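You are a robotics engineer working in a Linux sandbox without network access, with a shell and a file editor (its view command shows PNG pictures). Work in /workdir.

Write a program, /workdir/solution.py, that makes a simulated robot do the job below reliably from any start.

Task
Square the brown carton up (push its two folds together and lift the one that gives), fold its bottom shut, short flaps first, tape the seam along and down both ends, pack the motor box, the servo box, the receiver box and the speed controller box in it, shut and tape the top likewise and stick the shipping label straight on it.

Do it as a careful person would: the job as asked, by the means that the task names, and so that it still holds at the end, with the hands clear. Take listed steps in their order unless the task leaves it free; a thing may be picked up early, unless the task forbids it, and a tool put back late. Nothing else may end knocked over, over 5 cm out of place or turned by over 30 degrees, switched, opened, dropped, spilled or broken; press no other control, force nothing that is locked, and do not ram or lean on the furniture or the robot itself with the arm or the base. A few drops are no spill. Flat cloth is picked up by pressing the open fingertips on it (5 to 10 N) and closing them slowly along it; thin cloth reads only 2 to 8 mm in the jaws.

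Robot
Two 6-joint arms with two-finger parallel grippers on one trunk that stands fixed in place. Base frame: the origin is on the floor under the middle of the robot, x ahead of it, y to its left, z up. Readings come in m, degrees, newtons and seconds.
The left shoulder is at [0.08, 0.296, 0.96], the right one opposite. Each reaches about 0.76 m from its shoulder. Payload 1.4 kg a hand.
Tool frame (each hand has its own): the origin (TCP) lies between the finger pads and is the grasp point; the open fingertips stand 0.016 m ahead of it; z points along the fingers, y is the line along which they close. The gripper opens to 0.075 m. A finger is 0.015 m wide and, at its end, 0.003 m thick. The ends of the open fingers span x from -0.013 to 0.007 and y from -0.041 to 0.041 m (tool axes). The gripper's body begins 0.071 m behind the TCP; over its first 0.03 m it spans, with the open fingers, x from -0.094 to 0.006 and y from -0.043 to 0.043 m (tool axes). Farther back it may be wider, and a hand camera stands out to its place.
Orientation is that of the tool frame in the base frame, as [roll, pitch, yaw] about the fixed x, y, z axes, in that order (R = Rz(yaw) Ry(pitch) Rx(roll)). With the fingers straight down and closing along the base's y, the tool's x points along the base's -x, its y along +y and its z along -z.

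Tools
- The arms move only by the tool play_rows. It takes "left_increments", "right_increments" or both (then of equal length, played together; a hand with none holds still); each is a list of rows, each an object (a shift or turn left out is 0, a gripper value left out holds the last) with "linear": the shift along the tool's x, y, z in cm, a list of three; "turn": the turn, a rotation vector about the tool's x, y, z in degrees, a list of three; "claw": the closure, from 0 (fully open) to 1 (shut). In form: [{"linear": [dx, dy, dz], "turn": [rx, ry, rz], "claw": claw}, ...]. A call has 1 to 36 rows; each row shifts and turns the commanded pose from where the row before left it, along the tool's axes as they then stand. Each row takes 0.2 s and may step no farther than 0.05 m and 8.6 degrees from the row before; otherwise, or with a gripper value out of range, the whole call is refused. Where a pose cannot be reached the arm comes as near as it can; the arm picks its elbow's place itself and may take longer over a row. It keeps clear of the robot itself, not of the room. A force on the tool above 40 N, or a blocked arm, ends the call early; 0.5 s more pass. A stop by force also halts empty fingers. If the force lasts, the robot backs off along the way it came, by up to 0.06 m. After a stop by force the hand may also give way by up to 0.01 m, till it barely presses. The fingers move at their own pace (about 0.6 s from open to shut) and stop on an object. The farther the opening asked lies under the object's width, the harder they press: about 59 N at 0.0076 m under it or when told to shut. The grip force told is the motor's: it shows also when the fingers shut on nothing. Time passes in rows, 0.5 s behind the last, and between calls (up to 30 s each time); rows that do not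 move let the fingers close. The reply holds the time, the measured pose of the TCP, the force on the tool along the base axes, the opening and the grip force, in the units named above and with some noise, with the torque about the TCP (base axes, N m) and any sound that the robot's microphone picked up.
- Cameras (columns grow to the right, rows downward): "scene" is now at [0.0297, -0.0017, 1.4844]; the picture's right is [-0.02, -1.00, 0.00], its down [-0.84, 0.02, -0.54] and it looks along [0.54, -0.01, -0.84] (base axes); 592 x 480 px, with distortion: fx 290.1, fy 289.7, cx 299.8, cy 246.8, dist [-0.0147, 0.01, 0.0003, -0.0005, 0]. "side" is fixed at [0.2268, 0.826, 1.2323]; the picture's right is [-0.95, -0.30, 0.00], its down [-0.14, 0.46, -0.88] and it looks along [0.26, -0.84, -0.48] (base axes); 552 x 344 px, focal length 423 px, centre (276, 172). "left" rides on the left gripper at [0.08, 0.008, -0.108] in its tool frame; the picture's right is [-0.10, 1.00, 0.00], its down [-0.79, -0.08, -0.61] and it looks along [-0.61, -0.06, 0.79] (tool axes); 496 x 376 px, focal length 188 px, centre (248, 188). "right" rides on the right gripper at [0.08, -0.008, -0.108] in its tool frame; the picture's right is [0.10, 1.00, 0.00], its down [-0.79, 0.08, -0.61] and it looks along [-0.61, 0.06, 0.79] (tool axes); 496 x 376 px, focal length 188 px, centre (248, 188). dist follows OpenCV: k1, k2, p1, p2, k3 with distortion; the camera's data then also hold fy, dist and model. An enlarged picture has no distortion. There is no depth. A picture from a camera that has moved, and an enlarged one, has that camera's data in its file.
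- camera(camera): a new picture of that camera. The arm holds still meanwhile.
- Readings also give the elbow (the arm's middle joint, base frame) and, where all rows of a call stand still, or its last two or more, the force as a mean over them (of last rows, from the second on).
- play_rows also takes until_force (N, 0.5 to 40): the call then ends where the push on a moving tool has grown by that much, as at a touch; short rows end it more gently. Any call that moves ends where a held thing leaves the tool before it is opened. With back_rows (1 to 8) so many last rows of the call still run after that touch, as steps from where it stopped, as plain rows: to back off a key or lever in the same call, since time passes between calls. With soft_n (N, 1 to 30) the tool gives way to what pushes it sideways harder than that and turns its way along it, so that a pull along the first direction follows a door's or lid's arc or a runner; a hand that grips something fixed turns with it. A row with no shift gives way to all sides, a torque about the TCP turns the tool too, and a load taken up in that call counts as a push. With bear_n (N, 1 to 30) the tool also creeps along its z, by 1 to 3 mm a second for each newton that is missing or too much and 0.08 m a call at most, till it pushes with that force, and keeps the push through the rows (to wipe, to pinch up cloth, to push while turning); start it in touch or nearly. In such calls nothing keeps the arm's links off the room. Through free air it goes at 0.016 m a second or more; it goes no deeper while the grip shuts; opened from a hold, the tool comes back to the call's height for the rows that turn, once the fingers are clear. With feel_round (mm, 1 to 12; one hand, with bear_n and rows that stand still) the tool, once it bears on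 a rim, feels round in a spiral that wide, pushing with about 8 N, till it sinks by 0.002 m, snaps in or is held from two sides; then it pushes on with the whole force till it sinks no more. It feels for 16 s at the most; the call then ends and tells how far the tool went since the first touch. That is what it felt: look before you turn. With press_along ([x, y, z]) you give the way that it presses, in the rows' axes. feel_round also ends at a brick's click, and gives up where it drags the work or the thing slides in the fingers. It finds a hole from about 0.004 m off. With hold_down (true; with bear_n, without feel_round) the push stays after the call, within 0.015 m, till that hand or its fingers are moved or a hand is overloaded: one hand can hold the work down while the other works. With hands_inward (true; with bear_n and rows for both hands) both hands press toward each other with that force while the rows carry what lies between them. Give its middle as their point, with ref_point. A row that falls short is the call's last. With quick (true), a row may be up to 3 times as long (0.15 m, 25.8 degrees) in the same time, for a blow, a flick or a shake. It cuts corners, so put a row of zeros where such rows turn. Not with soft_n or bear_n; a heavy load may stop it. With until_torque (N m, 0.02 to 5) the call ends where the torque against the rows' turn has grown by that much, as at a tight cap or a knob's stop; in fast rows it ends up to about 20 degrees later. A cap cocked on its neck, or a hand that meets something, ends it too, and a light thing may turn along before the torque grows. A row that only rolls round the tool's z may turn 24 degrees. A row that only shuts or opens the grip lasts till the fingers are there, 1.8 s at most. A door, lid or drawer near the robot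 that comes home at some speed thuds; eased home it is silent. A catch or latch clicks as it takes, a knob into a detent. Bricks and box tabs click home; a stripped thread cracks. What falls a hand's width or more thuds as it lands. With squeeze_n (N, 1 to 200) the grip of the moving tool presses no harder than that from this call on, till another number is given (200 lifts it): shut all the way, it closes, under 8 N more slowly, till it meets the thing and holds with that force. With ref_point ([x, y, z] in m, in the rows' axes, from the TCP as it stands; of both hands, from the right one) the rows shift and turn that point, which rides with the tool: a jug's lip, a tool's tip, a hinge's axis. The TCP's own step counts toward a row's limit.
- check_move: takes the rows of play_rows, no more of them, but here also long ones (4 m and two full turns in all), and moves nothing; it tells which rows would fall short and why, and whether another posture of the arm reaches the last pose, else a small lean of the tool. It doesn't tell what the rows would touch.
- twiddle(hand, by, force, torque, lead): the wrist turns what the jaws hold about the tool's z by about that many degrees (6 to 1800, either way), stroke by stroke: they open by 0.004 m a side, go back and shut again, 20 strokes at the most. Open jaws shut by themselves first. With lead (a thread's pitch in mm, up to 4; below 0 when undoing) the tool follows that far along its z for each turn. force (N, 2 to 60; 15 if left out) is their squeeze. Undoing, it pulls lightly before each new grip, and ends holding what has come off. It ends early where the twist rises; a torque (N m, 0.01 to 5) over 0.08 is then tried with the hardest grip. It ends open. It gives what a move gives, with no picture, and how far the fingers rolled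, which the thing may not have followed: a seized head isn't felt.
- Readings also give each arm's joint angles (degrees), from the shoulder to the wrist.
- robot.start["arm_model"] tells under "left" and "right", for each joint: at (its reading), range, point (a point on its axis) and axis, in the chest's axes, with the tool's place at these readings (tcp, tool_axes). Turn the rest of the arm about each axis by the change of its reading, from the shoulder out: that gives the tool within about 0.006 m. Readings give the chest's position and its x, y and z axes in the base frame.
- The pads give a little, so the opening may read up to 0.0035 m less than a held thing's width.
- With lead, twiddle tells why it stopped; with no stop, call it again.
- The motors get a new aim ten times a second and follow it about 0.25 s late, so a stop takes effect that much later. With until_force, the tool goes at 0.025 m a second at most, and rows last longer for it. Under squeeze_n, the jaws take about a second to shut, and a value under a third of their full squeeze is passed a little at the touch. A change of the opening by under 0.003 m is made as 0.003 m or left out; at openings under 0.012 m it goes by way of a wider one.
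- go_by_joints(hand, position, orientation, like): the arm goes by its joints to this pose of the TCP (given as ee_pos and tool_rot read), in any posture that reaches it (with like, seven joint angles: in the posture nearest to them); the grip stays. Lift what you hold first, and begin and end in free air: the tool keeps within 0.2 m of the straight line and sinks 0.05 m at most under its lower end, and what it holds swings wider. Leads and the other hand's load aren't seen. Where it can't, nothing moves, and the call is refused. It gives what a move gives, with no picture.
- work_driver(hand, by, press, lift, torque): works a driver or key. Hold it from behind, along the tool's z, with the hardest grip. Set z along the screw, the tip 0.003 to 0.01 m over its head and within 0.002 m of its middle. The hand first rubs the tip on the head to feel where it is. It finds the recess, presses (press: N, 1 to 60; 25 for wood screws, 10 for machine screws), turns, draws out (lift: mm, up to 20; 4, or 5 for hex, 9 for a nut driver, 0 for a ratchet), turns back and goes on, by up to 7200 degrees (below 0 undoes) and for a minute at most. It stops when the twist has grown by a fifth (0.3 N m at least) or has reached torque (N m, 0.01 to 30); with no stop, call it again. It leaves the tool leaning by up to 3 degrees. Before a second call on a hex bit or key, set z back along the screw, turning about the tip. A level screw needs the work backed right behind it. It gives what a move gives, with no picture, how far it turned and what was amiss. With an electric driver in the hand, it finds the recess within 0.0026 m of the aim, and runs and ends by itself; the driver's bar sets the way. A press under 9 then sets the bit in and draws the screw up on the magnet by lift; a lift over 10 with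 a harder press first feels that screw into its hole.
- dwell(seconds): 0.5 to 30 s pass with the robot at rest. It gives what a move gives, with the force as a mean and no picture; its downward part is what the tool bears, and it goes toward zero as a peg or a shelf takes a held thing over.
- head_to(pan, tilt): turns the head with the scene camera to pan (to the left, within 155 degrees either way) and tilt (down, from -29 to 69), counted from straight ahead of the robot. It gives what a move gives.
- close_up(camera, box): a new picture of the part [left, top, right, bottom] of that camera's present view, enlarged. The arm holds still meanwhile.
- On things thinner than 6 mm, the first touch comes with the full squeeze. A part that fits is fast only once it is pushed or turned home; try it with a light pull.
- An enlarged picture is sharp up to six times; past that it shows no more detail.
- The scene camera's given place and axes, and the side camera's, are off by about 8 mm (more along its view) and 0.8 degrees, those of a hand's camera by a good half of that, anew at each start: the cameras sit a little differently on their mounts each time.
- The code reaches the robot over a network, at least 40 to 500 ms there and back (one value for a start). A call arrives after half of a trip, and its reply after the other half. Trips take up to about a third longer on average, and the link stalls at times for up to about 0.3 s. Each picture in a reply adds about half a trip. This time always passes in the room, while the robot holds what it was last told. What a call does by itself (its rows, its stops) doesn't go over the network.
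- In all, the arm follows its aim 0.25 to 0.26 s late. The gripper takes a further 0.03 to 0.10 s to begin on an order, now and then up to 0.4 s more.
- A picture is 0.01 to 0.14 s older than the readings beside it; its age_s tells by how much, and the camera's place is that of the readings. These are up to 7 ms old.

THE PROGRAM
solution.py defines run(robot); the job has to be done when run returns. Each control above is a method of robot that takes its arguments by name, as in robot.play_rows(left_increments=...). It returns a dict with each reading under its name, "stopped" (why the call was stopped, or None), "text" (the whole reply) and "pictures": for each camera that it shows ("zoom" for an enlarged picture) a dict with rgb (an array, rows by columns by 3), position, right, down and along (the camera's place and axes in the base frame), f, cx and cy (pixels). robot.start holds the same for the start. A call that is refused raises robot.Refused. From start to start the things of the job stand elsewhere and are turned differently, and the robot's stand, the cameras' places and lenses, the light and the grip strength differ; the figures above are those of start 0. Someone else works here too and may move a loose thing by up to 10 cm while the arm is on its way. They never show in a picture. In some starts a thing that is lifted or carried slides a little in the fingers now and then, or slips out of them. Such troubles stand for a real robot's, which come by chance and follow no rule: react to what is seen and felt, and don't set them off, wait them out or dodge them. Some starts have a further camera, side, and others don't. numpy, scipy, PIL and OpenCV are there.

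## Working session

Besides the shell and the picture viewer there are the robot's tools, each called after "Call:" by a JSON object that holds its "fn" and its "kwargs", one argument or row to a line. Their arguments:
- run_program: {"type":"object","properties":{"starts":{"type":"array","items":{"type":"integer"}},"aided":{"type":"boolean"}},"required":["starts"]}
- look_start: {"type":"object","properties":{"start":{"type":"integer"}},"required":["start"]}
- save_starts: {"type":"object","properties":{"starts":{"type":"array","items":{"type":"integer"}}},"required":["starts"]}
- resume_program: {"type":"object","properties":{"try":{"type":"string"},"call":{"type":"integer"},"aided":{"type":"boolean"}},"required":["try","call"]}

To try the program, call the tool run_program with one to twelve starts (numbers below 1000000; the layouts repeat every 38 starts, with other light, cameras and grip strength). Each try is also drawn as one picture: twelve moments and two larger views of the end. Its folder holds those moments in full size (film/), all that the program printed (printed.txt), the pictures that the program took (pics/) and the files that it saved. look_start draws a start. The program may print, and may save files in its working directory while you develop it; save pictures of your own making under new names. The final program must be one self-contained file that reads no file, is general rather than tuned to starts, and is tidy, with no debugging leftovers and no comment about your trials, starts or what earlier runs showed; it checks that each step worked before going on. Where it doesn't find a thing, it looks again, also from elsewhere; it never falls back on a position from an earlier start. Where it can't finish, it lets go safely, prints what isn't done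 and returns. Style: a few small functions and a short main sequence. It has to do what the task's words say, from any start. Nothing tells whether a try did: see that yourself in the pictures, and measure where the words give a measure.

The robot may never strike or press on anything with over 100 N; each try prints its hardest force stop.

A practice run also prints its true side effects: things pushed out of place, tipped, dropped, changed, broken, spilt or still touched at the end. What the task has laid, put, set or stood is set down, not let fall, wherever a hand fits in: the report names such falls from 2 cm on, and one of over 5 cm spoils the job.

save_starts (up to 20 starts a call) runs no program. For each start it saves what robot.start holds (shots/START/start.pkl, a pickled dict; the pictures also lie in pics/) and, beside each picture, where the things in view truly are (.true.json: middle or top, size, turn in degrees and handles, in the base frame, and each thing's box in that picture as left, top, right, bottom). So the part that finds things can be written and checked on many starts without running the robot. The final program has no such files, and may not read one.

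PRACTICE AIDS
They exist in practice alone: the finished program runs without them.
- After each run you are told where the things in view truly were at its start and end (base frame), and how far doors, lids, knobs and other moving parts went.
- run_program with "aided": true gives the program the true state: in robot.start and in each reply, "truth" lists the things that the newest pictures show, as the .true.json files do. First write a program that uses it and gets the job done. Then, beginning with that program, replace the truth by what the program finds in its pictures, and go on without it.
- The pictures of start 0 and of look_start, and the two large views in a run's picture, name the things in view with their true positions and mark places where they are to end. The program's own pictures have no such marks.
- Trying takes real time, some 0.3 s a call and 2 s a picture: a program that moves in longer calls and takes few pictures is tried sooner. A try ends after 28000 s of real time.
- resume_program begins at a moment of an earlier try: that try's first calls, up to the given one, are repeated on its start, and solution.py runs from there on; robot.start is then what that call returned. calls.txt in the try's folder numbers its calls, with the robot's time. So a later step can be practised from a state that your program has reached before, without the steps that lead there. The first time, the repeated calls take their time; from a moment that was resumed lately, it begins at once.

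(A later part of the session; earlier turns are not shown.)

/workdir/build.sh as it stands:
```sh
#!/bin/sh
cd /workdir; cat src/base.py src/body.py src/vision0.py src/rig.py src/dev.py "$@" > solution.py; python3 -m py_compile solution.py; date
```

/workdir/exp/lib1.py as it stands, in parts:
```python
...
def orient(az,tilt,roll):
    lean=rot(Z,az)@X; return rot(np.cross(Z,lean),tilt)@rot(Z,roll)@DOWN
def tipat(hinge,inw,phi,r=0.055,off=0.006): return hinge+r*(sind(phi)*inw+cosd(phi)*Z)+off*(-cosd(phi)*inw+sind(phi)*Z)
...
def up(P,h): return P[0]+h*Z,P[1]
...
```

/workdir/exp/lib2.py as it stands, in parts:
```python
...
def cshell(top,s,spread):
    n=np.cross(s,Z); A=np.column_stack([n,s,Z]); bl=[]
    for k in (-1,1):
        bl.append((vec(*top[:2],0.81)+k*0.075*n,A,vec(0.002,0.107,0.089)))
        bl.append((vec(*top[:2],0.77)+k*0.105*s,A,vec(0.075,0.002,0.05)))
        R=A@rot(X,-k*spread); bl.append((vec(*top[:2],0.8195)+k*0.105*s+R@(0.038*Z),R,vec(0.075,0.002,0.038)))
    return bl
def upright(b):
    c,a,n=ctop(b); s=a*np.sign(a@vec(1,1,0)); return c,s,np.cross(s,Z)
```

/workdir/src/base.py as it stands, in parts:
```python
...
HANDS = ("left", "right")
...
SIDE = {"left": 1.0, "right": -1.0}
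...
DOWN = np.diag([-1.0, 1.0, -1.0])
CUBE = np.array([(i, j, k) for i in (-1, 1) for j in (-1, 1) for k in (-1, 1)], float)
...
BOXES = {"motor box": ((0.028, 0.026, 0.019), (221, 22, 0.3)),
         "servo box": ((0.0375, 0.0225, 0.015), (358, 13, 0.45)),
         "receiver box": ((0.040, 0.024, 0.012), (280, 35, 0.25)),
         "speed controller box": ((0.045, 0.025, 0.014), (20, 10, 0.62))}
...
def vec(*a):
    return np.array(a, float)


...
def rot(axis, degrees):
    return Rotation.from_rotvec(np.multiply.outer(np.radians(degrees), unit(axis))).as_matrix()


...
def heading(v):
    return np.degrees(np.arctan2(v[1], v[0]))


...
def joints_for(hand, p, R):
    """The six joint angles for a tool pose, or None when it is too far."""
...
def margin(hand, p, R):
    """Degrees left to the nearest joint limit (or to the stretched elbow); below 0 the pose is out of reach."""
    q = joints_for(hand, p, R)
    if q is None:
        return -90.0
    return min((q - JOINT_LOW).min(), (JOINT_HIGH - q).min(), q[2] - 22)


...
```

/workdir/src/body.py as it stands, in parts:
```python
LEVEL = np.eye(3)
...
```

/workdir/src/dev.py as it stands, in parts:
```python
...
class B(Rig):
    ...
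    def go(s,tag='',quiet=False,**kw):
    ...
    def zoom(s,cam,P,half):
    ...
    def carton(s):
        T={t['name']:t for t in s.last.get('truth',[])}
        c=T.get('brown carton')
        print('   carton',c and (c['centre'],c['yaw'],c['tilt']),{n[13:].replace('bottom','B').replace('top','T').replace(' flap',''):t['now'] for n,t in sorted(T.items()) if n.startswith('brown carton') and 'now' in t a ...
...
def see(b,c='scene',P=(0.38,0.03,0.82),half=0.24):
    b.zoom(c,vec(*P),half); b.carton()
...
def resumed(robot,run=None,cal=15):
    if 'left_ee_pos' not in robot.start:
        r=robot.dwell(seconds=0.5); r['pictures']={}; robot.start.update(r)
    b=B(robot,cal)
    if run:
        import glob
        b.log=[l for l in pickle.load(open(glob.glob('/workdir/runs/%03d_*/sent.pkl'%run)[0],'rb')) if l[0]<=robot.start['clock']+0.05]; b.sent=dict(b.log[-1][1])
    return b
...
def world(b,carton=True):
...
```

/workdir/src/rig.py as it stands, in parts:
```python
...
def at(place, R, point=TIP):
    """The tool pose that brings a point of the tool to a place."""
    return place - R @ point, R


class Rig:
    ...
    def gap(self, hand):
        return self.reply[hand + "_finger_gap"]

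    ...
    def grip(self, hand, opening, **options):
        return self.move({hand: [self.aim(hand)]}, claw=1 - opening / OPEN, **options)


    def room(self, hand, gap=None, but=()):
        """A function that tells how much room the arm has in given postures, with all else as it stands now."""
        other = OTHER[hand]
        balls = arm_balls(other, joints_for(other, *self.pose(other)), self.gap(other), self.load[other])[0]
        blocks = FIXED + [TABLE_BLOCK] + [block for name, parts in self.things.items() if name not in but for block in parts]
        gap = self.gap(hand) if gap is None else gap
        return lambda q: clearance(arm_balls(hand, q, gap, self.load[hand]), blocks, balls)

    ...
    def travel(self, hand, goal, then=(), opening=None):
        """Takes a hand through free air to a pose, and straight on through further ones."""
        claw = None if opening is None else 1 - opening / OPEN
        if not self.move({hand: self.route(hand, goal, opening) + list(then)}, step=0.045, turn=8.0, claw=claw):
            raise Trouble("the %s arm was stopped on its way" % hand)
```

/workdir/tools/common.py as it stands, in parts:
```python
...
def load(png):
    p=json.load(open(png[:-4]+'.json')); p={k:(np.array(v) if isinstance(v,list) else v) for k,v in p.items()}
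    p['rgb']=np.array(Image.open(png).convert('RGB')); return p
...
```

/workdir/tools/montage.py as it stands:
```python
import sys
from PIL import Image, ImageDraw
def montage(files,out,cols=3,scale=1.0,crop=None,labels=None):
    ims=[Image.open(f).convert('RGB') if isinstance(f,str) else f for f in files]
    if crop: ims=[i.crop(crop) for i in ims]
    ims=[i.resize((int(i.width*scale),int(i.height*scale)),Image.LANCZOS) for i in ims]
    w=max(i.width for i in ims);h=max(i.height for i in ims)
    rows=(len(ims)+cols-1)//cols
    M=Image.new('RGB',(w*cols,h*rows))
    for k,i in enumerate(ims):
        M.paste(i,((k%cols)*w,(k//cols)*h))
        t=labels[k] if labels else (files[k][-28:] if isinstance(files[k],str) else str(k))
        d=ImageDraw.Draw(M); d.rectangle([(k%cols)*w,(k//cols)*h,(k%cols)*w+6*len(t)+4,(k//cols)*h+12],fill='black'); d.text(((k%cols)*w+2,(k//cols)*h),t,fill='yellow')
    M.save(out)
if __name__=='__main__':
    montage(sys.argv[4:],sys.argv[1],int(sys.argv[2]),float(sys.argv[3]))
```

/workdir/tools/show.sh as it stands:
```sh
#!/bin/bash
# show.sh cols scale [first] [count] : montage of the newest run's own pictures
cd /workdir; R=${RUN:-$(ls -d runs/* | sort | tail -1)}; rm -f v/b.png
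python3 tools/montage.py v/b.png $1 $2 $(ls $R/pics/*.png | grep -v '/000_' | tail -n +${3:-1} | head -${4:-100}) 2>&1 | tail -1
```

Call:
{"fn": "resume_program", "kwargs": {
  "try": "runs/064_start15",
  "call": 181,
  "aided": true
}}

```text
start 15: the program ran to its end; ended at 411 s after 11 calls; force stops 0; side effects: none; picture: runs/065_start15/film.png
truly, at the start (base frame, m): brown carton middle [0.373, 0.127, 0.722], turned -94.0 degrees; motor box middle [0.569, -0.27, 0.739], turned -101.0 degrees; brown carton inside top [0.328, 0.13, 0.798], turned -94.0 degrees; servo box middle [0.447, -0.374, 0.735], turned 75.0 degrees; receiver box middle [0.429, -0.224, 0.732], turned 34.0 degrees; speed controller box middle [0.54, -0.132, 0.734], turned -75.0 degrees; shipping label middle [0.555, 0.377, 0.795], turned -91.0 degrees; brown carton left wall middle [0.375, 0.157, 0.728], turned to 2.0 degrees (shut 90.0, open 0.0); brown carton left bottom flap middle [0.29, 0.162, 0.728], turned to 0.0 degrees (shut 90.0, open 0.0); brown carton front bottom flap middle [0.284, 0.133, 0.722], turned to 0.0 degrees (shut 90.0, open 0.0); brown carton left top flap middle [0.46, 0.152, 0.728], turned to 0.0 degrees (shut 90.0, open 0.0); brown carton front top flap middle [0.462, 0.122, 0.722], turned to 0.0 degrees (shut 90.0, open 0.0); brown carton back wall middle [0.364, -0.022, 0.731], turned to 178.0 degrees (shut 90.0, open 0.0); brown carton back bottom flap middle [0.275, -0.017, 0.731], turned to 0.0 degrees (shut 90.0, open 0.0); brown carton back top flap middle [0.452, -0.028, 0.731], turned to 0.0 degrees (shut 90.0, open 0.0); brown carton right wall middle [0.362, -0.053, 0.724], turned to 2.0 degrees (shut 90.0, open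 0.0)
truly, at the end (base frame, m): brown carton middle [0.459, -0.043, 0.772], turned -92.0 degrees; motor box middle [0.569, -0.27, 0.739], turned -101.0 degrees; brown carton inside top [0.382, -0.041, 0.728], turned -92.0 degrees; servo box middle [0.447, -0.374, 0.735], turned 75.0 degrees; speed controller box middle [0.54, -0.132, 0.734], turned -75.0 degrees; shipping label middle [0.555, 0.377, 0.795], turned -91.0 degrees; brown carton left top flap middle [0.385, 0.098, 0.834], turned to -67.4 degrees (shut 90.0, open 0.0); brown carton right top flap middle [0.38, -0.186, 0.834], turned to -67.7 degrees (shut 90.0, open 0.0); brown carton left wall middle [0.385, 0.063, 0.772], turned to 87.6 degrees (shut 90.0, open 0.0); brown carton back top flap middle [0.306, -0.045, 0.861], turned to 1.2 degrees (shut 90.0, open 0.0); brown carton right wall middle [0.379, -0.151, 0.772], turned to 87.6 degrees (shut 90.0, open 0.0); brown carton front top flap middle [0.459, -0.043, 0.861], turned to 0.4 degrees (shut 90.0, open 0.0); brown carton left bottom flap middle [0.386, 0.024, 0.726], turned to 89.9 degrees (shut 90.0, open 0.0); brown carton back wall middle [0.306, -0.045, 0.772], turned to 92.4 degrees (shut 90.0, open 0.0); brown carton right bottom flap middle [0.379, -0.113, 0.726], turned to 89.9 degrees (shut 90.0, open 0.0); brown carton front bottom flap middle [0.421, -0.042, 0.722], turned to 90.2 degrees (shut 90.0, open 0.0)
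truly, parts that move: brown carton left wall turns from 90 (shut) to 0 (open) degrees: 2 at the start, 2 to 87.6 on the way, 87.6 at the end; brown carton left bottom flap turns from 90 (shut) to 0 (open) degrees: 0 at the start, 0 to 89.9 on the way, 89.9 at the end; brown carton front bottom flap turns from 90 (shut) to 0 (open) degrees: 0 at the start, 0 to 90.3 on the way, 90.2 at the end; brown carton left top flap turns from 90 (shut) to 0 (open) degrees: 0 at the start, -114.6 to 1.6 on the way, -67.4 at the end; brown carton front top flap turns from 90 (shut) to 0 (open) degrees: 0 at the start, 0 to 0.5 on the way, 0.4 at the end; brown carton back wall turns from 90 (shut) to 0 (open) degrees: 178 at the start, 92.4 to 178 on the way, 92.4 at the end; brown carton back bottom flap turns from 90 (shut) to 0 (open) degrees: 0 at the start, 0 to 0 on the way, 0 at the end; brown carton back top flap turns from 90 (shut) to 0 (open) degrees: 0 at the start, 0 to 1.3 on the way, 1.2 at the end
   carton ([0.458, -0.042, 0.772], -91.0, 90) {'left B': 89.9, 'left wall': 87.6, 'right B': 89.9, 'right wall': 87.6}
[ 0.3812 -0.0436  0.8195] [ 0.02    0.9998 -0.    ]
in l t=397.6 at [0.3758 0.0481 0.893 ] err [1.  1.7 1.4] rot [-0.4 -0.4  0.2] F [0.3, 0.2, 1.9] gap 0.0 
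in r t=397.6 at [ 0.3699 -0.1352  0.8921] err [-1.3 -1.6  0.6] rot [-0.3 -0.4  0.1] F [0.1, 0.0, 2.6] gap 0.0 
   carton ([0.458, -0.042, 0.772], -91.0, 90) {'left B': 89.9, 'left wall': 87.6, 'right B': 89.9, 'right wall': 87.6}
spread l t=401.6 at [0.3808 0.1098 0.8177] err [ 4.7 -5.8  5. ] rot [-2.4 -0.9 -0.1] F [-1.1, 0.6, 5.8] gap 0.0 
spread r t=401.6 at [ 0.3737 -0.1989  0.8176] err [3.9 3.9 4.9] rot [ 1.6 -1.4  0.3] F [-0.5, 0.9, 5.8] gap 0.0 
   carton ([0.459, -0.043, 0.772], -92.0, 90) {'left B': 89.9, 'left T': -114.2, 'left wall': 87.6, 'right B': 89.9, 'right T': -115.3, 'right wall': 87.6}
up l t=410.6 at [0.3753 0.0957 0.9334] err [-0.4  2.8 -2.8] rot [-0.2 -0.3  0.1] F [-0.6, 1.2, -1.9] gap 0.0 
up r t=410.6 at [ 0.3695 -0.1799  0.9363] err [-0.7  0.3  0.1] rot [-0.2 -0.6  0.1] F [-1.6, -1.4, -2.6] gap 0.0 
   carton ([0.459, -0.043, 0.772], -92.0, 90) {'left B': 89.9, 'left T': -67.4, 'left wall': 87.6, 'right B': 89.9, 'right T': -67.7, 'right wall': 87.6}
```

```bash
cd /workdir; tools/show.sh 4 0.6 2
```

```text
(no output)
```

View /workdir/v/b.png

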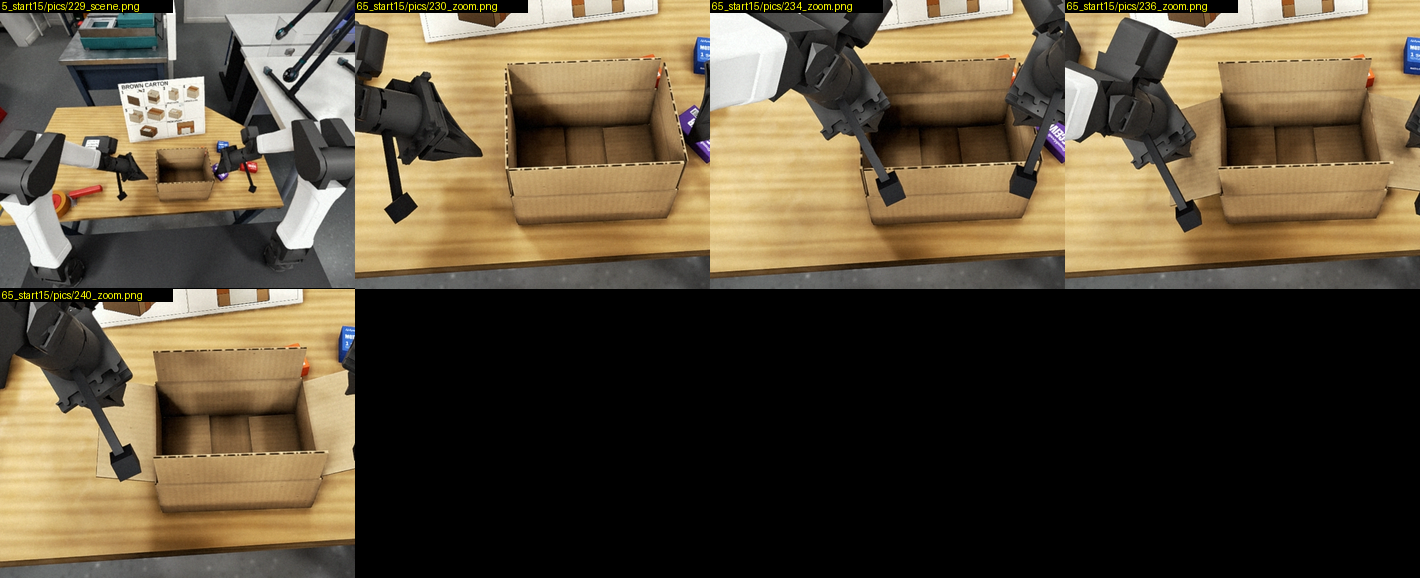

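```bash
cd /workdir; cat > exp/lib3.py <<'EOF'
SLOTS={"speed controller box":(0.031,0.05,-0.015),"receiver box":(0.031,-0.05,0.024),"servo box":(-0.031,0.059,-0.014),"motor box":(-0.031,-0.016,0.0)}
def box_grip(middle,axes,half,lean,along=0,tilt=0):
    return at(middle+(half[2]-0.017)*Z+along*axes[:,0],axes@rot(X,tilt)@rot(Y,-lean)@DOWN)
def ease(b,h,poses,gap,but=()):
    m=min(margin(h,*p) for p in poses)
    if m<0: return m/10
    k=b.room(h,gap,but)(np.array([joints_for(h,*p) for p in poses])).min()
    return min(m/10,(k+0.002)/0.004)
def best_grip(b,name,leans,tilts,along=0,hands=('right',)):
    middle,axes,half=b.things[name][0]; L=[]
    for h,k,lean,tilt in itertools.product(hands,(0,180),leans,tilts):
        P=box_grip(middle,axes@rot(Z,k),half,lean,along,tilt)
        L.append((min(ease(b,h,[up(P,0.003),up(P,0.06)],2*half[1]+0.02,[name]),1.2)-abs(tilt)/30-abs(lean)/300,h,k,lean,tilt))
    L.sort(); print(name,L[-2:]); return L[-1]
def take(b,name,h,k,lean,tilt,along=0):
    middle,axes,half=b.things[name][0]; P=box_grip(middle,axes@rot(Z,k),half,lean,along,tilt)
    b.travel(h,up(P,0.06),opening=min(0.075,2*half[1]+0.022)); b.go('down',**{h:[P]},step=0.015); b.grip(h,0); print('gap',b.gap(h))
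    del b.things[name]; b.go('lift',**{h:[up(P,0.06)]},step=0.02,quiet=True)
    Q=box_grip(np.zeros(3),LEVEL,half,lean,along)
    b.load[h]=np.column_stack([(CUBE*(half-0.01)-Q[0])@Q[1],np.full(8,0.012)])
def drop(b,h,half):
    b.grip(h,2*half[1]+0.008); b.load[h]=()
def park(b,name,spot,yaw):
    half=vec(*BOXES[name][0]); _,h,k,lean,tilt=best_grip(b,name,range(-20,61,10),(0,-10,10,-20,20,-30,30)); take(b,name,h,k,lean,tilt)
    goal=vec(*spot,0.72+half[2]); P=box_grip(goal,rot(Z,yaw),half,lean)
    b.travel(h,up(P,0.06)); b.go('set',**{h:[P]},step=0.015); drop(b,h,half); b.go('up',**{h:[up(P,0.06)]},quiet=True)
    b.things[name]=[(goal,rot(Z,yaw),half)]
def pack(b,name,top,s):
    n=np.cross(s,Z); lane,where,along=SLOTS[name]; lean=8+200*(where+along); half=vec(*BOXES[name][0])
    sc,h,k,_,_=best_grip(b,name,[lean],[0],along)
    if sc<0.3: return False
    take(b,name,h,k,lean,0,along)
    def P(z,u,extra=0):
        A=rot(Z,heading(s))@rot(X,-np.sign(lane)*6*-1)@rot(Y,-extra)
        m=vec(*top[:2],0.7275+half[2]+z)+(lane*(1-0.75*u))*n+(where-u*(where+along-0.015))*s
        return box_grip(m,A,half,lean,along)
    W=[P(0.19,1,22-lean),P(0.12,1,(22-lean)/3),P(0.075,1),P(0.048,0),P(0.002,0)]
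    print('margins',[round(margin(h,*w)) for w in W],(1000*b.room(h)(np.array([joints_for(h,*w) for w in W]))).round())
    b.travel(h,W[0]); b.go('in',right=W[1:],step=0.015); see(b); drop(b,h,half)
    b.go('out',right=W[-2::-1],step=0.025,quiet=True); return True
EOF
cat > exp/e38.py <<'EOF'
def run(robot):
    b=resumed(robot,65)
    see(b); c,s,n=upright(b); top=vec(*c[:2],0.8195)
    world(b,False); b.things['gun']=[(vec(0.326,0.461,0.749),rot(Z,102),vec(0.155,0.065,0.03))]
    for nme,(x,y,yaw) in {"motor box":(0.569,-0.27,-101),"servo box":(0.447,-0.374,75),"receiver box":(0.429,-0.224,34),"speed controller box":(0.54,-0.132,-75)}.items():
        half=vec(*BOXES[nme][0]); b.things[nme]=[(vec(x,y,0.72+half[2]),rot(Z,yaw),half)]
    b.things['carton']=cshell(top,s,67)
    b.travel('left',(vec(0.25,0.35,0.98),DOWN))
    for name in ("servo box","motor box","speed controller box","receiver box"):
        if not pack(b,name,top,s):
            park(b,name,(0.42,-0.36),-10); print(pack(b,name,top,s))
        b.zoom('right',top-0.08*Z,0.16); b.carton(); print({t['name']:(t['centre'],t['yaw'],t['tilt']) for t in b.last['truth'] if t['name'] in BOXES})
EOF
./build.sh exp/lib1.py exp/lib2.py exp/lib3.py exp/e38.py; tail -1 runs/065*/calls.txt
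```

```text
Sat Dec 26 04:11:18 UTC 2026
192 410.9 s close_up
```

Call:
{"fn": "resume_program", "kwargs": {
  "try": "runs/065_start15",
  "call": 192,
  "aided": true
}}

```text
start 15: the program ran to its end; ended at 555 s after 63 calls; force stops 3, the hardest at 48 N; side effects: none; picture: runs/066_start15/film.png
truly, at the start (base frame, m): brown carton middle [0.373, 0.127, 0.722], turned -94.0 degrees; motor box middle [0.569, -0.27, 0.739], turned -101.0 degrees; brown carton inside top [0.328, 0.13, 0.798], turned -94.0 degrees; servo box middle [0.447, -0.374, 0.735], turned 75.0 degrees; receiver box middle [0.429, -0.224, 0.732], turned 34.0 degrees; speed controller box middle [0.54, -0.132, 0.734], turned -75.0 degrees; shipping label middle [0.555, 0.377, 0.795], turned -91.0 degrees; brown carton left wall middle [0.375, 0.157, 0.728], turned to 2.0 degrees (shut 90.0, open 0.0); brown carton left bottom flap middle [0.29, 0.162, 0.728], turned to 0.0 degrees (shut 90.0, open 0.0); brown carton front bottom flap middle [0.284, 0.133, 0.722], turned to 0.0 degrees (shut 90.0, open 0.0); brown carton left top flap middle [0.46, 0.152, 0.728], turned to 0.0 degrees (shut 90.0, open 0.0); brown carton front top flap middle [0.462, 0.122, 0.722], turned to 0.0 degrees (shut 90.0, open 0.0); brown carton back wall middle [0.364, -0.022, 0.731], turned to 178.0 degrees (shut 90.0, open 0.0); brown carton back bottom flap middle [0.275, -0.017, 0.731], turned to 0.0 degrees (shut 90.0, open 0.0); brown carton back top flap middle [0.452, -0.028, 0.731], turned to 0.0 degrees (shut 90.0, open 0.0); brown carton right wall middle [0.362, -0.053, 0.724], turned to 2.0 degrees (shut 90.0, open 0.0)
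truly, at the end (base frame, m): brown carton middle [0.468, -0.017, 0.772], turned -92.0 degrees; motor box middle [0.383, -0.062, 0.746], turned -90.0 degrees; servo box middle [0.366, -0.006, 0.763], turned 98.0 degrees; receiver box middle [0.399, -0.075, 0.777], turned 88.0 degrees; speed controller box middle [0.44, -0.009, 0.741], turned 88.0 degrees; shipping label middle [0.555, 0.377, 0.795], turned -91.0 degrees; brown carton back top flap middle [0.314, -0.018, 0.861], turned to -1.2 degrees (shut 90.0, open 0.0); brown carton front top flap middle [0.469, -0.017, 0.861], turned to -1.5 degrees (shut 90.0, open 0.0); brown carton right top flap middle [0.389, -0.16, 0.834], turned to -67.6 degrees (shut 90.0, open 0.0); brown carton back wall middle [0.314, -0.018, 0.773], turned to 92.4 degrees (shut 90.0, open 0.0); brown carton right wall middle [0.388, -0.124, 0.772], turned to 87.6 degrees (shut 90.0, open 0.0); brown carton left top flap middle [0.394, 0.124, 0.834], turned to -66.6 degrees (shut 90.0, open 0.0); brown carton left wall middle [0.394, 0.089, 0.772], turned to 87.6 degrees (shut 90.0, open 0.0); brown carton right bottom flap middle [0.388, -0.086, 0.726], turned to 89.8 degrees (shut 90.0, open 0.0); brown carton back bottom flap middle [0.352, -0.019, 0.722], turned to 89.9 degrees (shut 90.0, open 0.0); brown carton front bottom flap middle [0.43, -0.016, 0.722], turned to 90.1 degrees (shut 90.0, open 0.0)
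truly, parts that move: brown carton left wall turns from 90 (shut) to 0 (open) degrees: 2 at the start, 2 to 87.6 on the way, 87.6 at the end; brown carton left bottom flap turns from 90 (shut) to 0 (open) degrees: 0 at the start, 0 to 89.9 on the way, 89.8 at the end; brown carton front bottom flap turns from 90 (shut) to 0 (open) degrees: 0 at the start, 0 to 90.2 on the way, 90.1 at the end; brown carton left top flap turns from 90 (shut) to 0 (open) degrees: 0 at the start, -114.6 to 1.5 on the way, -66.6 at the end; brown carton front top flap turns from 90 (shut) to 0 (open) degrees: 0 at the start, -7.1 to 0.5 on the way, -1.5 at the end; brown carton back wall turns from 90 (shut) to 0 (open) degrees: 178 at the start, 92.4 to 178 on the way, 92.4 at the end; brown carton back bottom flap turns from 90 (shut) to 0 (open) degrees: 0 at the start, 0 to 90 on the way, 89.9 at the end; brown carton back top flap turns from 90 (shut) to 0 (open) degrees: 0 at the start, -1.5 to 1.3 on the way, -1.2 at the end
([0.377, -0.057, 0.746], -90.0, 6), 'servo box': ([0.364, -0.012, 0.761], -176.0, 90), 'speed controller box': ([0.437, -0.021, 0.741], 86.0, 180)}
receiver box [(np.float64(-3.761608972807744), 'right', 0, 2.8, 0), (np.float64(-3.6003653980776136), 'right', 180, 2.8, 0)]
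receiver box [(np.float64(-1.4813767133946887), 'right', 0, -20, 20), (np.float64(-1.1705923738465007), 'right', 0, 50, 10)]
    ['stopped in row 5 (right hand): the force on the tool passed its limit at 40 N (the readings are from after the stop); the commanded pose is now the measured one']
    STOP stopped in row 5 (right hand): the force on the tool passed its limit at 40 N (the readings are from after the stop); the commanded pose is now the measured one [('right', array([ 0.4262, -0.2375,  0.7412]), array([ -2.,  35., 142., -40.,  59., -19.]), array([-1.5, -0.2,  2. ]))]
down r t=520.7 at [ 0.4262 -0.2375  0.7412] err [ 8.2 -4.4  6.3] rot [-1.2 -1.6 -0.5] F [-1.5, -0.2, 2.0] gap 0.0699 STOP
gap 0.0477
set r t=527.8 at [ 0.4137 -0.3576  0.7427] err [ 7.7 -0.1  7.7] rot [-0.2 -2.1  0.1] F [-3.4, -0.6, 8.9] gap 0.0475 
receiver box [(np.float64(-6.145886809101318), 'right', 180, 2.8, 0), (1.1906666666666665, 'right', 0, 2.8, 0)]
down r t=536.4 at [ 0.4408 -0.3633  0.7441] err [0.9 0.2 1.2] rot [-0.1  0.1  0.2] F [-0.2, 0.1, 2.4] gap 0.0696 
gap 0.0452
margins [19, 22, 24, 29, 37] [ 43.  25.  11. -14. -14.]
    ['stopped in row 16 (right hand): the force on the tool passed its limit at 46 N (the readings are from after the stop); the commanded pose is now the measured one']
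    STOP stopped in row 16 (right hand): the force on the tool passed its limit at 46 N (the readings are from after the stop); the commanded pose is now the measured one [('right', array([ 0.4035, -0.0678,  0.8144]), array([ 35.,  48.,  74.,  62.,  81., -54.]), array([-0.6,  1.4,  5. ]))]
in r t=549.7 at [ 0.4035 -0.0678  0.8144] err [-10.4   6.7  62.1] rot [2.3 2.3 0.3] F [-0.6, 1.4, 5.0] gap 0.0452 STOP
   carton ([0.463, -0.017, 0.772], -94.0, 90) {'back B': 89.9, 'front B': 90.1, 'left B': 89.8, 'right B': 89.8, 'right T': -67.7, 'right wall': 87.6}
True
   carton ([0.468, -0.017, 0.772], -92.0, 90) {'back B': 89.9, 'left T': -66.6, 'left wall': 87.6, 'right B': 89.8, 'right T': -67.6, 'right wall': 87.6}
{'motor box': ([0.383, -0.062, 0.746], -90.0, 0), 'servo box': ([0.366, -0.006, 0.763], 98.0, 98), 'receiver box': ([0.399, -0.075, 0.777], 88.0, 0), 'speed controller box': ([0.44, -0.009, 0.741], 88.0, 180)}
```

```bash
cd /workdir; tools/show.sh 4 0.6 2; cat runs/066*/printed.txt | cut -c1-330
```

```text
   carton ([0.459, -0.043, 0.772], -92.0, 90) {'front B': 90.2, 'left B': 89.9, 'left T': -67.4, 'left wall': 87.6, 'right B': 89.9, 'right T': -67.7, 'right wall': 87.6}
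servo box [(1.1433333333333333, 'right', 0, 17.0, 0), (1.1433333333333333, 'right', 180, 17.0, 0)]
down r t=421.6 at [ 0.4524 -0.3544  0.7501] err [-0.2 -1.2  2.7] rot [-0.2 -0.8  0.1] F [0.1, 0.4, 2.1] gap 0.0672 
gap 0.0429
margins [37, 48, 56, 61, 69] [ 47.  26.  13. -14. -15.]
in r t=436.3 at [ 0.3511 -0.0079  0.7598] err [ 0.3 -2.4  2.9] rot [-0.4 -0.2  0.2] F [-1.0, -2.5, 8.7] gap 0.0428 
   carton ([0.446, -0.035, 0.772], -89.0, 90) {'front B': 90.2, 'left B': 89.8, 'left T': -67.1, 'left wall': 87.6, 'right B': 89.9, 'right T': -67.4, 'right wall': 87.6}
   carton ([0.44, -0.034, 0.772], -89.0, 90) {'back B': 90.0, 'front B': 90.2, 'left B': 89.9, 'left T': -67.0, 'left wall': 87.6, 'right T': -67.4, 'right wall': 87.6}
{'motor box': ([0.569, -0.27, 0.739], -101.0, 0), 'servo box': ([0.347, 0.011, 0.742], -92.0, 0), 'speed controller box': ([0.54, -0.132, 0.734], -75.0, 0)}
motor box [(np.float64(-1.3315014625146935), 'right', 0, 4.8, 0), (1.184, 'right', 180, 4.8, 0)]
down r t=448.4 at [ 0.5688 -0.2765  0.7608] err [ 0.6 -2.2  4.1] rot [-0.5 -0.5  0.1] F [-6.6, -0.4, 0.6] gap 0.0738 
gap 0.0501
margins [35, 38, 41, 51, 60] [ 44.  25.  18. -14. -14.]
in r t=462.6 at [ 0.3491 -0.0676  0.7689] err [ 0.1 -4.4  2.8] rot [-1.2 -0.6  0. ] F [-3.5, -4.7, 9.2] gap 0.0499 
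   carton ([0.439, -0.03, 0.772], -91.0, 90) {'back B': 90.0, 'front B': 90.2, 'left B': 89.9, 'left wall': 87.6, 'right B': 89.8, 'right T': -67.3, 'right wall': 87.6}
   carton ([0.436, -0.031, 0.772], -91.0, 90) {'back B': 90.0, 'front B': 90.2, 'left T': -66.9, 'left wall': 87.6, 'right B': 89.8, 'right T': -67.3, 'right wall': 87.6}
{'motor box': ([0.347, -0.062, 0.746], -92.0, 0), 'servo box': ([0.343, -0.018, 0.761], -2.0, 90), 'speed controller box': ([0.54, -0.132, 0.734], -75.0, 0)}
speed controller box [(np.float64(-9.926033192132916), 'right', 180, 15.0, 0), (np.float64(-5.910734335943721), 'right', 0, 15.0, 0)]
speed controller box [(0.8, 'right', 0, 20, 10), (np.float64(0.8790596519302617), 'right', 0, -20, 0)]
down r t=476.6 at [ 0.5413 -0.1362  0.7508] err [ 0.6 -1.6  3.7] rot [-0.3 -0.6  0. ] F [-4.4, -1.0, 1.9] gap 0.0719 
gap 0.0481
set r t=486.1 at [ 0.4227 -0.3615  0.7519] err [ 0.1 -1.1  4.9] rot [-0.1 -0.7 -0.2] F [5.3, -1.5, 1.8] gap 0.0481 
speed controller box [(np.float64(-6.20109014547834), 'right', 180, 15.0, 0), (1.15, 'right', 0, 15.0, 0)]
down r t=493.5 at [ 0.3991 -0.358   0.7482] err [ 0.8 -1.8  2.5] rot [-0.1 -0.7 -0.2] F [-0.9, 0.1, 4.4] gap 0.0722 
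gap 0.0481
margins [21, 31, 37, 36, 43] [ 43.  24.  12. -15. -15.]
    ['stopped in row 14 (right hand): the force on the tool passed its limit at 48 N (the readings are from after the stop); the commanded pose is now the measured one']
    STOP stopped in row 14 (right hand): the force on the tool passed its limit at 48 N (the readings are from after the stop); the commanded pose is now the measured one [('right', array([ 0.3935, -0.0308,  0.825 ]), array([ 37.,  47.,  73.,  60.,  73., -50.]), array([ 0.6, -0.8,  7.1]))]
in r t=506.6 at [ 0.3935 -0.0308  0.825 ] err [-22.1 -13.9  69.9] rot [-1.7  4.8 -0.3] F [0.6, -0.8, 7.1] gap 0.048 STOP
   carton ([0.447, -0.032, 0.772], -93.0, 90) {'back B': 90.0, 'front B': 90.1, 'front T': -7.1, 'left B': 89.8, 'left T': -66.9, 'left wall': 87.6, 'right B': 89.8, 'right wall': 87.6}
True
   carton ([0.464, -0.031, 0.772], -94.0, 90) {'back B': 90.0, 'front B': 90.1, 'left T': -66.8, 'left wall': 87.6, 'right B': 89.8, 'right T': -67.2, 'right wall': 87.6}
{'motor box': ([0.377, -0.057, 0.746], -90.0, 6), 'servo box': ([0.364, -0.012, 0.761], -176.0, 90), 'speed controller box': ([0.437, -0.021, 0.741], 86.0, 180)}
receiver box [(np.float64(-3.761608972807744), 'right', 0, 2.8, 0), (np.float64(-3.6003653980776136), 'right', 180, 2.8, 0)]
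receiver box [(np.float64(-1.4813767133946887), 'right', 0, -20, 20), (np.float64(-1.1705923738465007), 'right', 0, 50, 10)]
    ['stopped in row 5 (right hand): the force on the tool passed its limit at 40 N (the readings are from after the stop); the commanded pose is now the measured one']
    STOP stopped in row 5 (right hand): the force on the tool passed its limit at 40 N (the readings are from after the stop); the commanded pose is now the measured one [('right', array([ 0.4262, -0.2375,  0.7412]), array([ -2.,  35., 142., -40.,  59., -19.]), array([-1.5, -0.2,  2. ]))]
down r t=520.7 at [ 0.4262 -0.2375  0.7412] err [ 8.2 -4.4  6.3] rot [-1.2 -1.6 -0.5] F [-1.5, -0.2, 2.0] gap 0.0699 STOP
gap 0.0477
set r t=527.8 at [ 0.4137 -0.3576  0.7427] err [ 7.7 -0.1  7.7] rot [-0.2 -2.1  0.1] F [-3.4, -0.6, 8.9] gap 0.0475 
receiver box [(np.float64(-6.145886809101318), 'right', 180, 2.8, 0), (1.1906666666666665, 'right', 0, 2.8, 0)]
down r t=536.4 at [ 0.4408 -0.3633  0.7441] err [0.9 0.2 1.2] rot [-0.1  0.1  0.2] F [-0.2, 0.1, 2.4] gap 0.0696 
gap 0.0452
margins [19, 22, 24, 29, 37] [ 43.  25.  11. -14. -14.]
    ['stopped in row 16 (right hand): the force on the tool passed its limit at 46 N (the readings are from after the stop); the commanded pose is now the measured one']
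    STOP stopped in row 16 (right hand): the force on the tool passed its limit at 46 N (the readings are from after the stop); the commanded pose is now the measured one [('right', array([ 0.4035, -0.0678,  0.8144]), array([ 35.,  48.,  74.,  62.,  81., -54.]), array([-0.6,  1.4,  5. ]))]
in r t=549.7 at [ 0.4035 -0.0678  0.8144] err [-10.4   6.7  62.1] rot [2.3 2.3 0.3] F [-0.6, 1.4, 5.0] gap 0.0452 STOP
   carton ([0.463, -0.017, 0.772], -94.0, 90) {'back B': 89.9, 'front B': 90.1, 'left B': 89.8, 'right B': 89.8, 'right T': -67.7, 'right wall': 87.6}
True
   carton ([0.468, -0.017, 0.772], -92.0, 90) {'back B': 89.9, 'left T': -66.6, 'left wall': 87.6, 'right B': 89.8, 'right T': -67.6, 'right wall': 87.6}
{'motor box': ([0.383, -0.062, 0.746], -90.0, 0), 'servo box': ([0.366, -0.006, 0.763], 98.0, 98), 'receiver box': ([0.399, -0.075, 0.777], 88.0, 0), 'speed controller box': ([0.44, -0.009, 0.741], 88.0, 180)}
```

View /workdir/v/b.png

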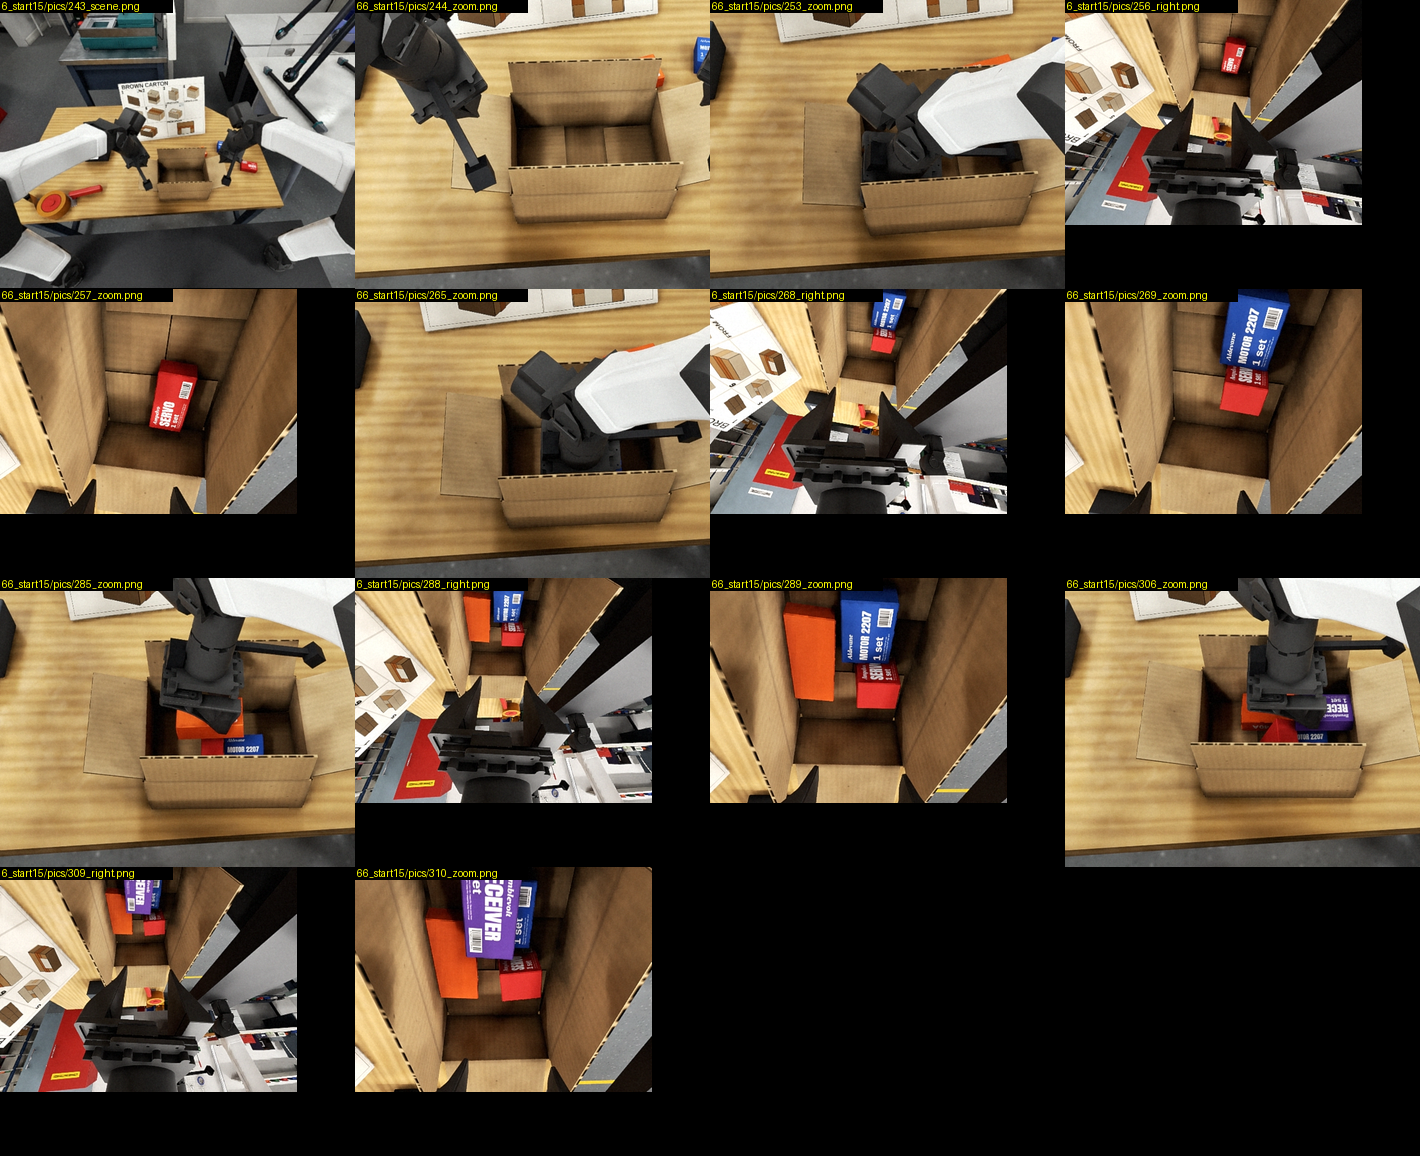

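```bash
cd /workdir; sed -i 's/-np.sign(lane)\*6\*-1/-np.sign(lane)*7/' exp/lib3.py
cat >> exp/lib3.py <<'EOF'
def spread(b,top,s):
    def P(h,phi,off=-0.004,dz=0,r=0.058):
        inw=-SIDE[h]*s
        return at(tipat(top-0.105*inw,inw,phi,r,off=off)+dz*Z,orient(165*SIDE[h],22,30*SIDE[h]))
    for h in ('right','left'): b.travel(h,P(h,0,-0.015,0.04),opening=0)
    b.go('spread',**{h:[P(h,0,-0.015)]+[P(h,-f) for f in (0,20,40,60,80,100,110)] for h in HANDS},step=0.015,quiet=True)
    b.robot.dwell(seconds=3)
    b.go('up',**{h:[P(h,-f,-0.008) for f in (100,80,60)]+[P(h,-50,-0.02,0.05)] for h in HANDS},step=0.02,quiet=True); see(b)
EOF
cat > exp/e38.py <<'EOF'
def run(robot):
    b=resumed(robot,64)
    see(b); c,s,n=upright(b); top=vec(*c[:2],0.8195)
    world(b,False); b.things['gun']=[(vec(0.326,0.461,0.749),rot(Z,102),vec(0.155,0.065,0.03))]
    for nme,(x,y,yaw) in {"motor box":(0.569,-0.27,-101),"servo box":(0.447,-0.374,75),"receiver box":(0.429,-0.224,34),"speed controller box":(0.54,-0.132,-75)}.items():
        half=vec(*BOXES[nme][0]); b.things[nme]=[(vec(x,y,0.72+half[2]),rot(Z,yaw),half)]
    b.things['carton']=cshell(top,s,0)
    park(b,'receiver box',(0.35,-0.33),-10)
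    spread(b,top,s)
    b.things['carton']=cshell(top,s,64)
    b.travel('left',(vec(0.25,0.35,0.98),DOWN))
    for name in ("servo box","motor box","speed controller box","receiver box"):
        if not pack(b,name,top,s):
            park(b,name,(0.44,-0.41),-15); print(pack(b,name,top,s))
        b.zoom('right',top-0.08*Z,0.16); b.carton(); print({t['name']:(t['centre'],t['yaw'],t['tilt']) for t in b.last['truth'] if t['name'] in BOXES})
        c,s,n=upright(b); top=vec(*c[:2],0.8195); b.things['carton']=cshell(top,s,64)
EOF
./build.sh exp/lib1.py exp/lib2.py exp/lib3.py exp/e38.py
```

```text
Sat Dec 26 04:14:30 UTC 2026
```

Call:
{"fn": "resume_program", "kwargs": {
  "try": "runs/064_start15",
  "call": 181,
  "aided": true
}}

```text
start 15: the program crashed; ended at 493 s after 44 calls; force stops 0; side effects: spares esc is still touched; picture: runs/067_start15/film.png
truly, at the start (base frame, m): brown carton middle [0.373, 0.127, 0.722], turned -94.0 degrees; motor box middle [0.569, -0.27, 0.739], turned -101.0 degrees; brown carton inside top [0.328, 0.13, 0.798], turned -94.0 degrees; servo box middle [0.447, -0.374, 0.735], turned 75.0 degrees; receiver box middle [0.429, -0.224, 0.732], turned 34.0 degrees; speed controller box middle [0.54, -0.132, 0.734], turned -75.0 degrees; shipping label middle [0.555, 0.377, 0.795], turned -91.0 degrees; brown carton left wall middle [0.375, 0.157, 0.728], turned to 2.0 degrees (shut 90.0, open 0.0); brown carton left bottom flap middle [0.29, 0.162, 0.728], turned to 0.0 degrees (shut 90.0, open 0.0); brown carton front bottom flap middle [0.284, 0.133, 0.722], turned to 0.0 degrees (shut 90.0, open 0.0); brown carton left top flap middle [0.46, 0.152, 0.728], turned to 0.0 degrees (shut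 90.0, open 0.0); brown carton front top flap middle [0.462, 0.122, 0.722], turned to 0.0 degrees (shut 90.0, open 0.0); brown carton back wall middle [0.364, -0.022, 0.731], turned to 178.0 degrees (shut 90.0, open 0.0); brown carton back bottom flap middle [0.275, -0.017, 0.731], turned to 0.0 degrees (shut 90.0, open 0.0); brown carton back top flap middle [0.452, -0.028, 0.731], turned to 0.0 degrees (shut 90.0, open 0.0); brown carton right wall middle [0.362, -0.053, 0.724], turned to 2.0 degrees (shut 90.0, open 0.0)
truly, at the end (base frame, m): brown carton middle [0.443, -0.033, 0.773], turned -92.0 degrees; motor box middle [0.34, -0.058, 0.759], turned -92.0 degrees; brown carton inside top [0.367, -0.03, 0.728], turned -92.0 degrees; servo box middle [0.344, 0.012, 0.742], turned -94.0 degrees; receiver box middle [0.353, -0.332, 0.732], turned -9.0 degrees; speed controller box middle [0.439, -0.402, 0.788], turned -18.0 degrees; shipping label middle [0.555, 0.377, 0.795], turned -91.0 degrees; brown carton right top flap middle [0.362, -0.173, 0.838], turned to -59.9 degrees (shut 90.0, open 0.0); red tape gun middle [0.326, 0.461, 0.749], turned 102.0 degrees; brown carton right wall middle [0.362, -0.14, 0.772], turned to 87.6 degrees (shut 90.0, open 0.0); brown carton left top flap middle [0.371, 0.108, 0.836], turned to -64.3 degrees (shut 90.0, open 0.0); brown carton right bottom flap middle [0.362, -0.101, 0.726], turned to 89.9 degrees (shut 90.0, open 0.0); brown carton left wall middle [0.371, 0.074, 0.772], turned to 87.6 degrees (shut 90.0, open 0.0); brown carton front top flap middle [0.443, -0.033, 0.861], turned to 0.4 degrees (shut 90.0, open 0.0); brown carton front bottom flap middle [0.405, -0.031, 0.722], turned to 90.2 degrees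 (shut 90.0, open 0.0); brown carton back bottom flap middle [0.328, -0.034, 0.722], turned to 89.9 degrees (shut 90.0, open 0.0)
truly, parts that move: brown carton left wall turns from 90 (shut) to 0 (open) degrees: 2 at the start, 2 to 87.6 on the way, 87.6 at the end; brown carton left bottom flap turns from 90 (shut) to 0 (open) degrees: 0 at the start, 0 to 89.9 on the way, 89.9 at the end; brown carton front bottom flap turns from 90 (shut) to 0 (open) degrees: 0 at the start, 0 to 90.2 on the way, 90.2 at the end; brown carton left top flap turns from 90 (shut) to 0 (open) degrees: 0 at the start, -112.8 to 1.5 on the way, -64.3 at the end; brown carton front top flap turns from 90 (shut) to 0 (open) degrees: 0 at the start, 0 to 0.5 on the way, 0.4 at the end; brown carton back wall turns from 90 (shut) to 0 (open) degrees: 178 at the start, 92.4 to 178 on the way, 92.4 at the end; brown carton back bottom flap turns from 90 (shut) to 0 (open) degrees: 0 at the start, 0 to 90 on the way, 89.9 at the end; brown carton back top flap turns from 90 (shut) to 0 (open) degrees: 0 at the start, -1.4 to 1.3 on the way, -1.4 at the end
27, 0.739], -101.0, 0), 'servo box': ([0.348, 0.012, 0.742], -92.0, 0), 'receiver box': ([0.353, -0.332, 0.732], -9.0, 0), 'speed controller box': ([0.54, -0.132, 0.734], -75.0, 0)}
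motor box [(np.float64(-1.3315014625146935), 'right', 0, 4.8, 0), (1.184, 'right', 180, 4.8, 0)]
down r t=457.1 at [ 0.5696 -0.2757  0.7594] err [ 1.4 -1.4  2.7] rot [-0.4 -0.4 -0.1] F [-10.9, -1.0, 0.7] gap 0.0737 
gap 0.0501
margins [19, 22, 24, 35, 43] [42. 30. 29.  7.  6.]
in r t=471.9 at [ 0.3401 -0.0623  0.7802] err [ -5.1 -10.9  14.1] rot [-2.4  0.5 -0.2] F [-1.4, -2.0, 29.0] gap 0.0501 
   carton ([0.45, -0.03, 0.772], -91.0, 90) {'back B': 90.0, 'front B': 90.2, 'left B': 89.9, 'right B': 89.9, 'right T': -60.0, 'right wall': 87.6}
   carton ([0.443, -0.033, 0.773], -92.0, 90) {'back B': 89.9, 'front B': 90.2, 'left T': -64.3, 'left wall': 87.6, 'right T': -59.9, 'right wall': 87.6}
{'motor box': ([0.34, -0.058, 0.759], -92.0, 34), 'servo box': ([0.344, 0.012, 0.742], -94.0, 0), 'receiver box': ([0.353, -0.332, 0.732], -9.0, 0), 'speed controller box': ([0.54, -0.132, 0.734], -75.0, 0)}
speed controller box [(np.float64(-9.926033192132916), 'right', 180, 15.0, 0), (np.float64(-5.910734335943721), 'right', 0, 15.0, 0)]
speed controller box [(0.8666666666666667, 'right', 180, 0, -10), (np.float64(0.8790596519302617), 'right', 0, -20, 0)]
down r t=486.0 at [ 0.5399 -0.1364  0.7493] err [-0.8 -1.8  2.2] rot [-0.2 -0.9  0.2] F [3.4, -0.4, 1.2] gap 0.0722 
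gap 0.0482
    ['right hand out of reach, approached as far as the arm can: row 14 (row 14: joint 4 at its end (1 is at the shoulder); short by 0.011 m and 2.0 degrees)']
    STOP None [('right', array([ 0.4463, -0.4018,  0.8047]), array([-15.,  69.,  43.,  87.,  90.,   2.]), array([ 5.9, -1.7, -1.9]))]
Traceback (most recent call last):
  File "solution.py", line 644, in run
    park(b,name,(0.44,-0.41),-15); print(pack(b,name,top,s))
    ~~~~^^^^^^^^^^^^^^^^^^^^^^^^^
  File "solution.py", line 608, in park
    b.travel(h,up(P,0.06)); b.go('set',**{h:[P]},step=0.015); drop(b,h,half); b.go('up',**{h:[up(P,0.06)]},quiet=True)
    ~~~~~~~~^^^^^^^^^^^^^^
  File "solution.py", line 388, in travel
    raise Trouble("the %s arm was stopped on its way" % hand)
<run_path>.Trouble: the right arm was stopped on its way
```

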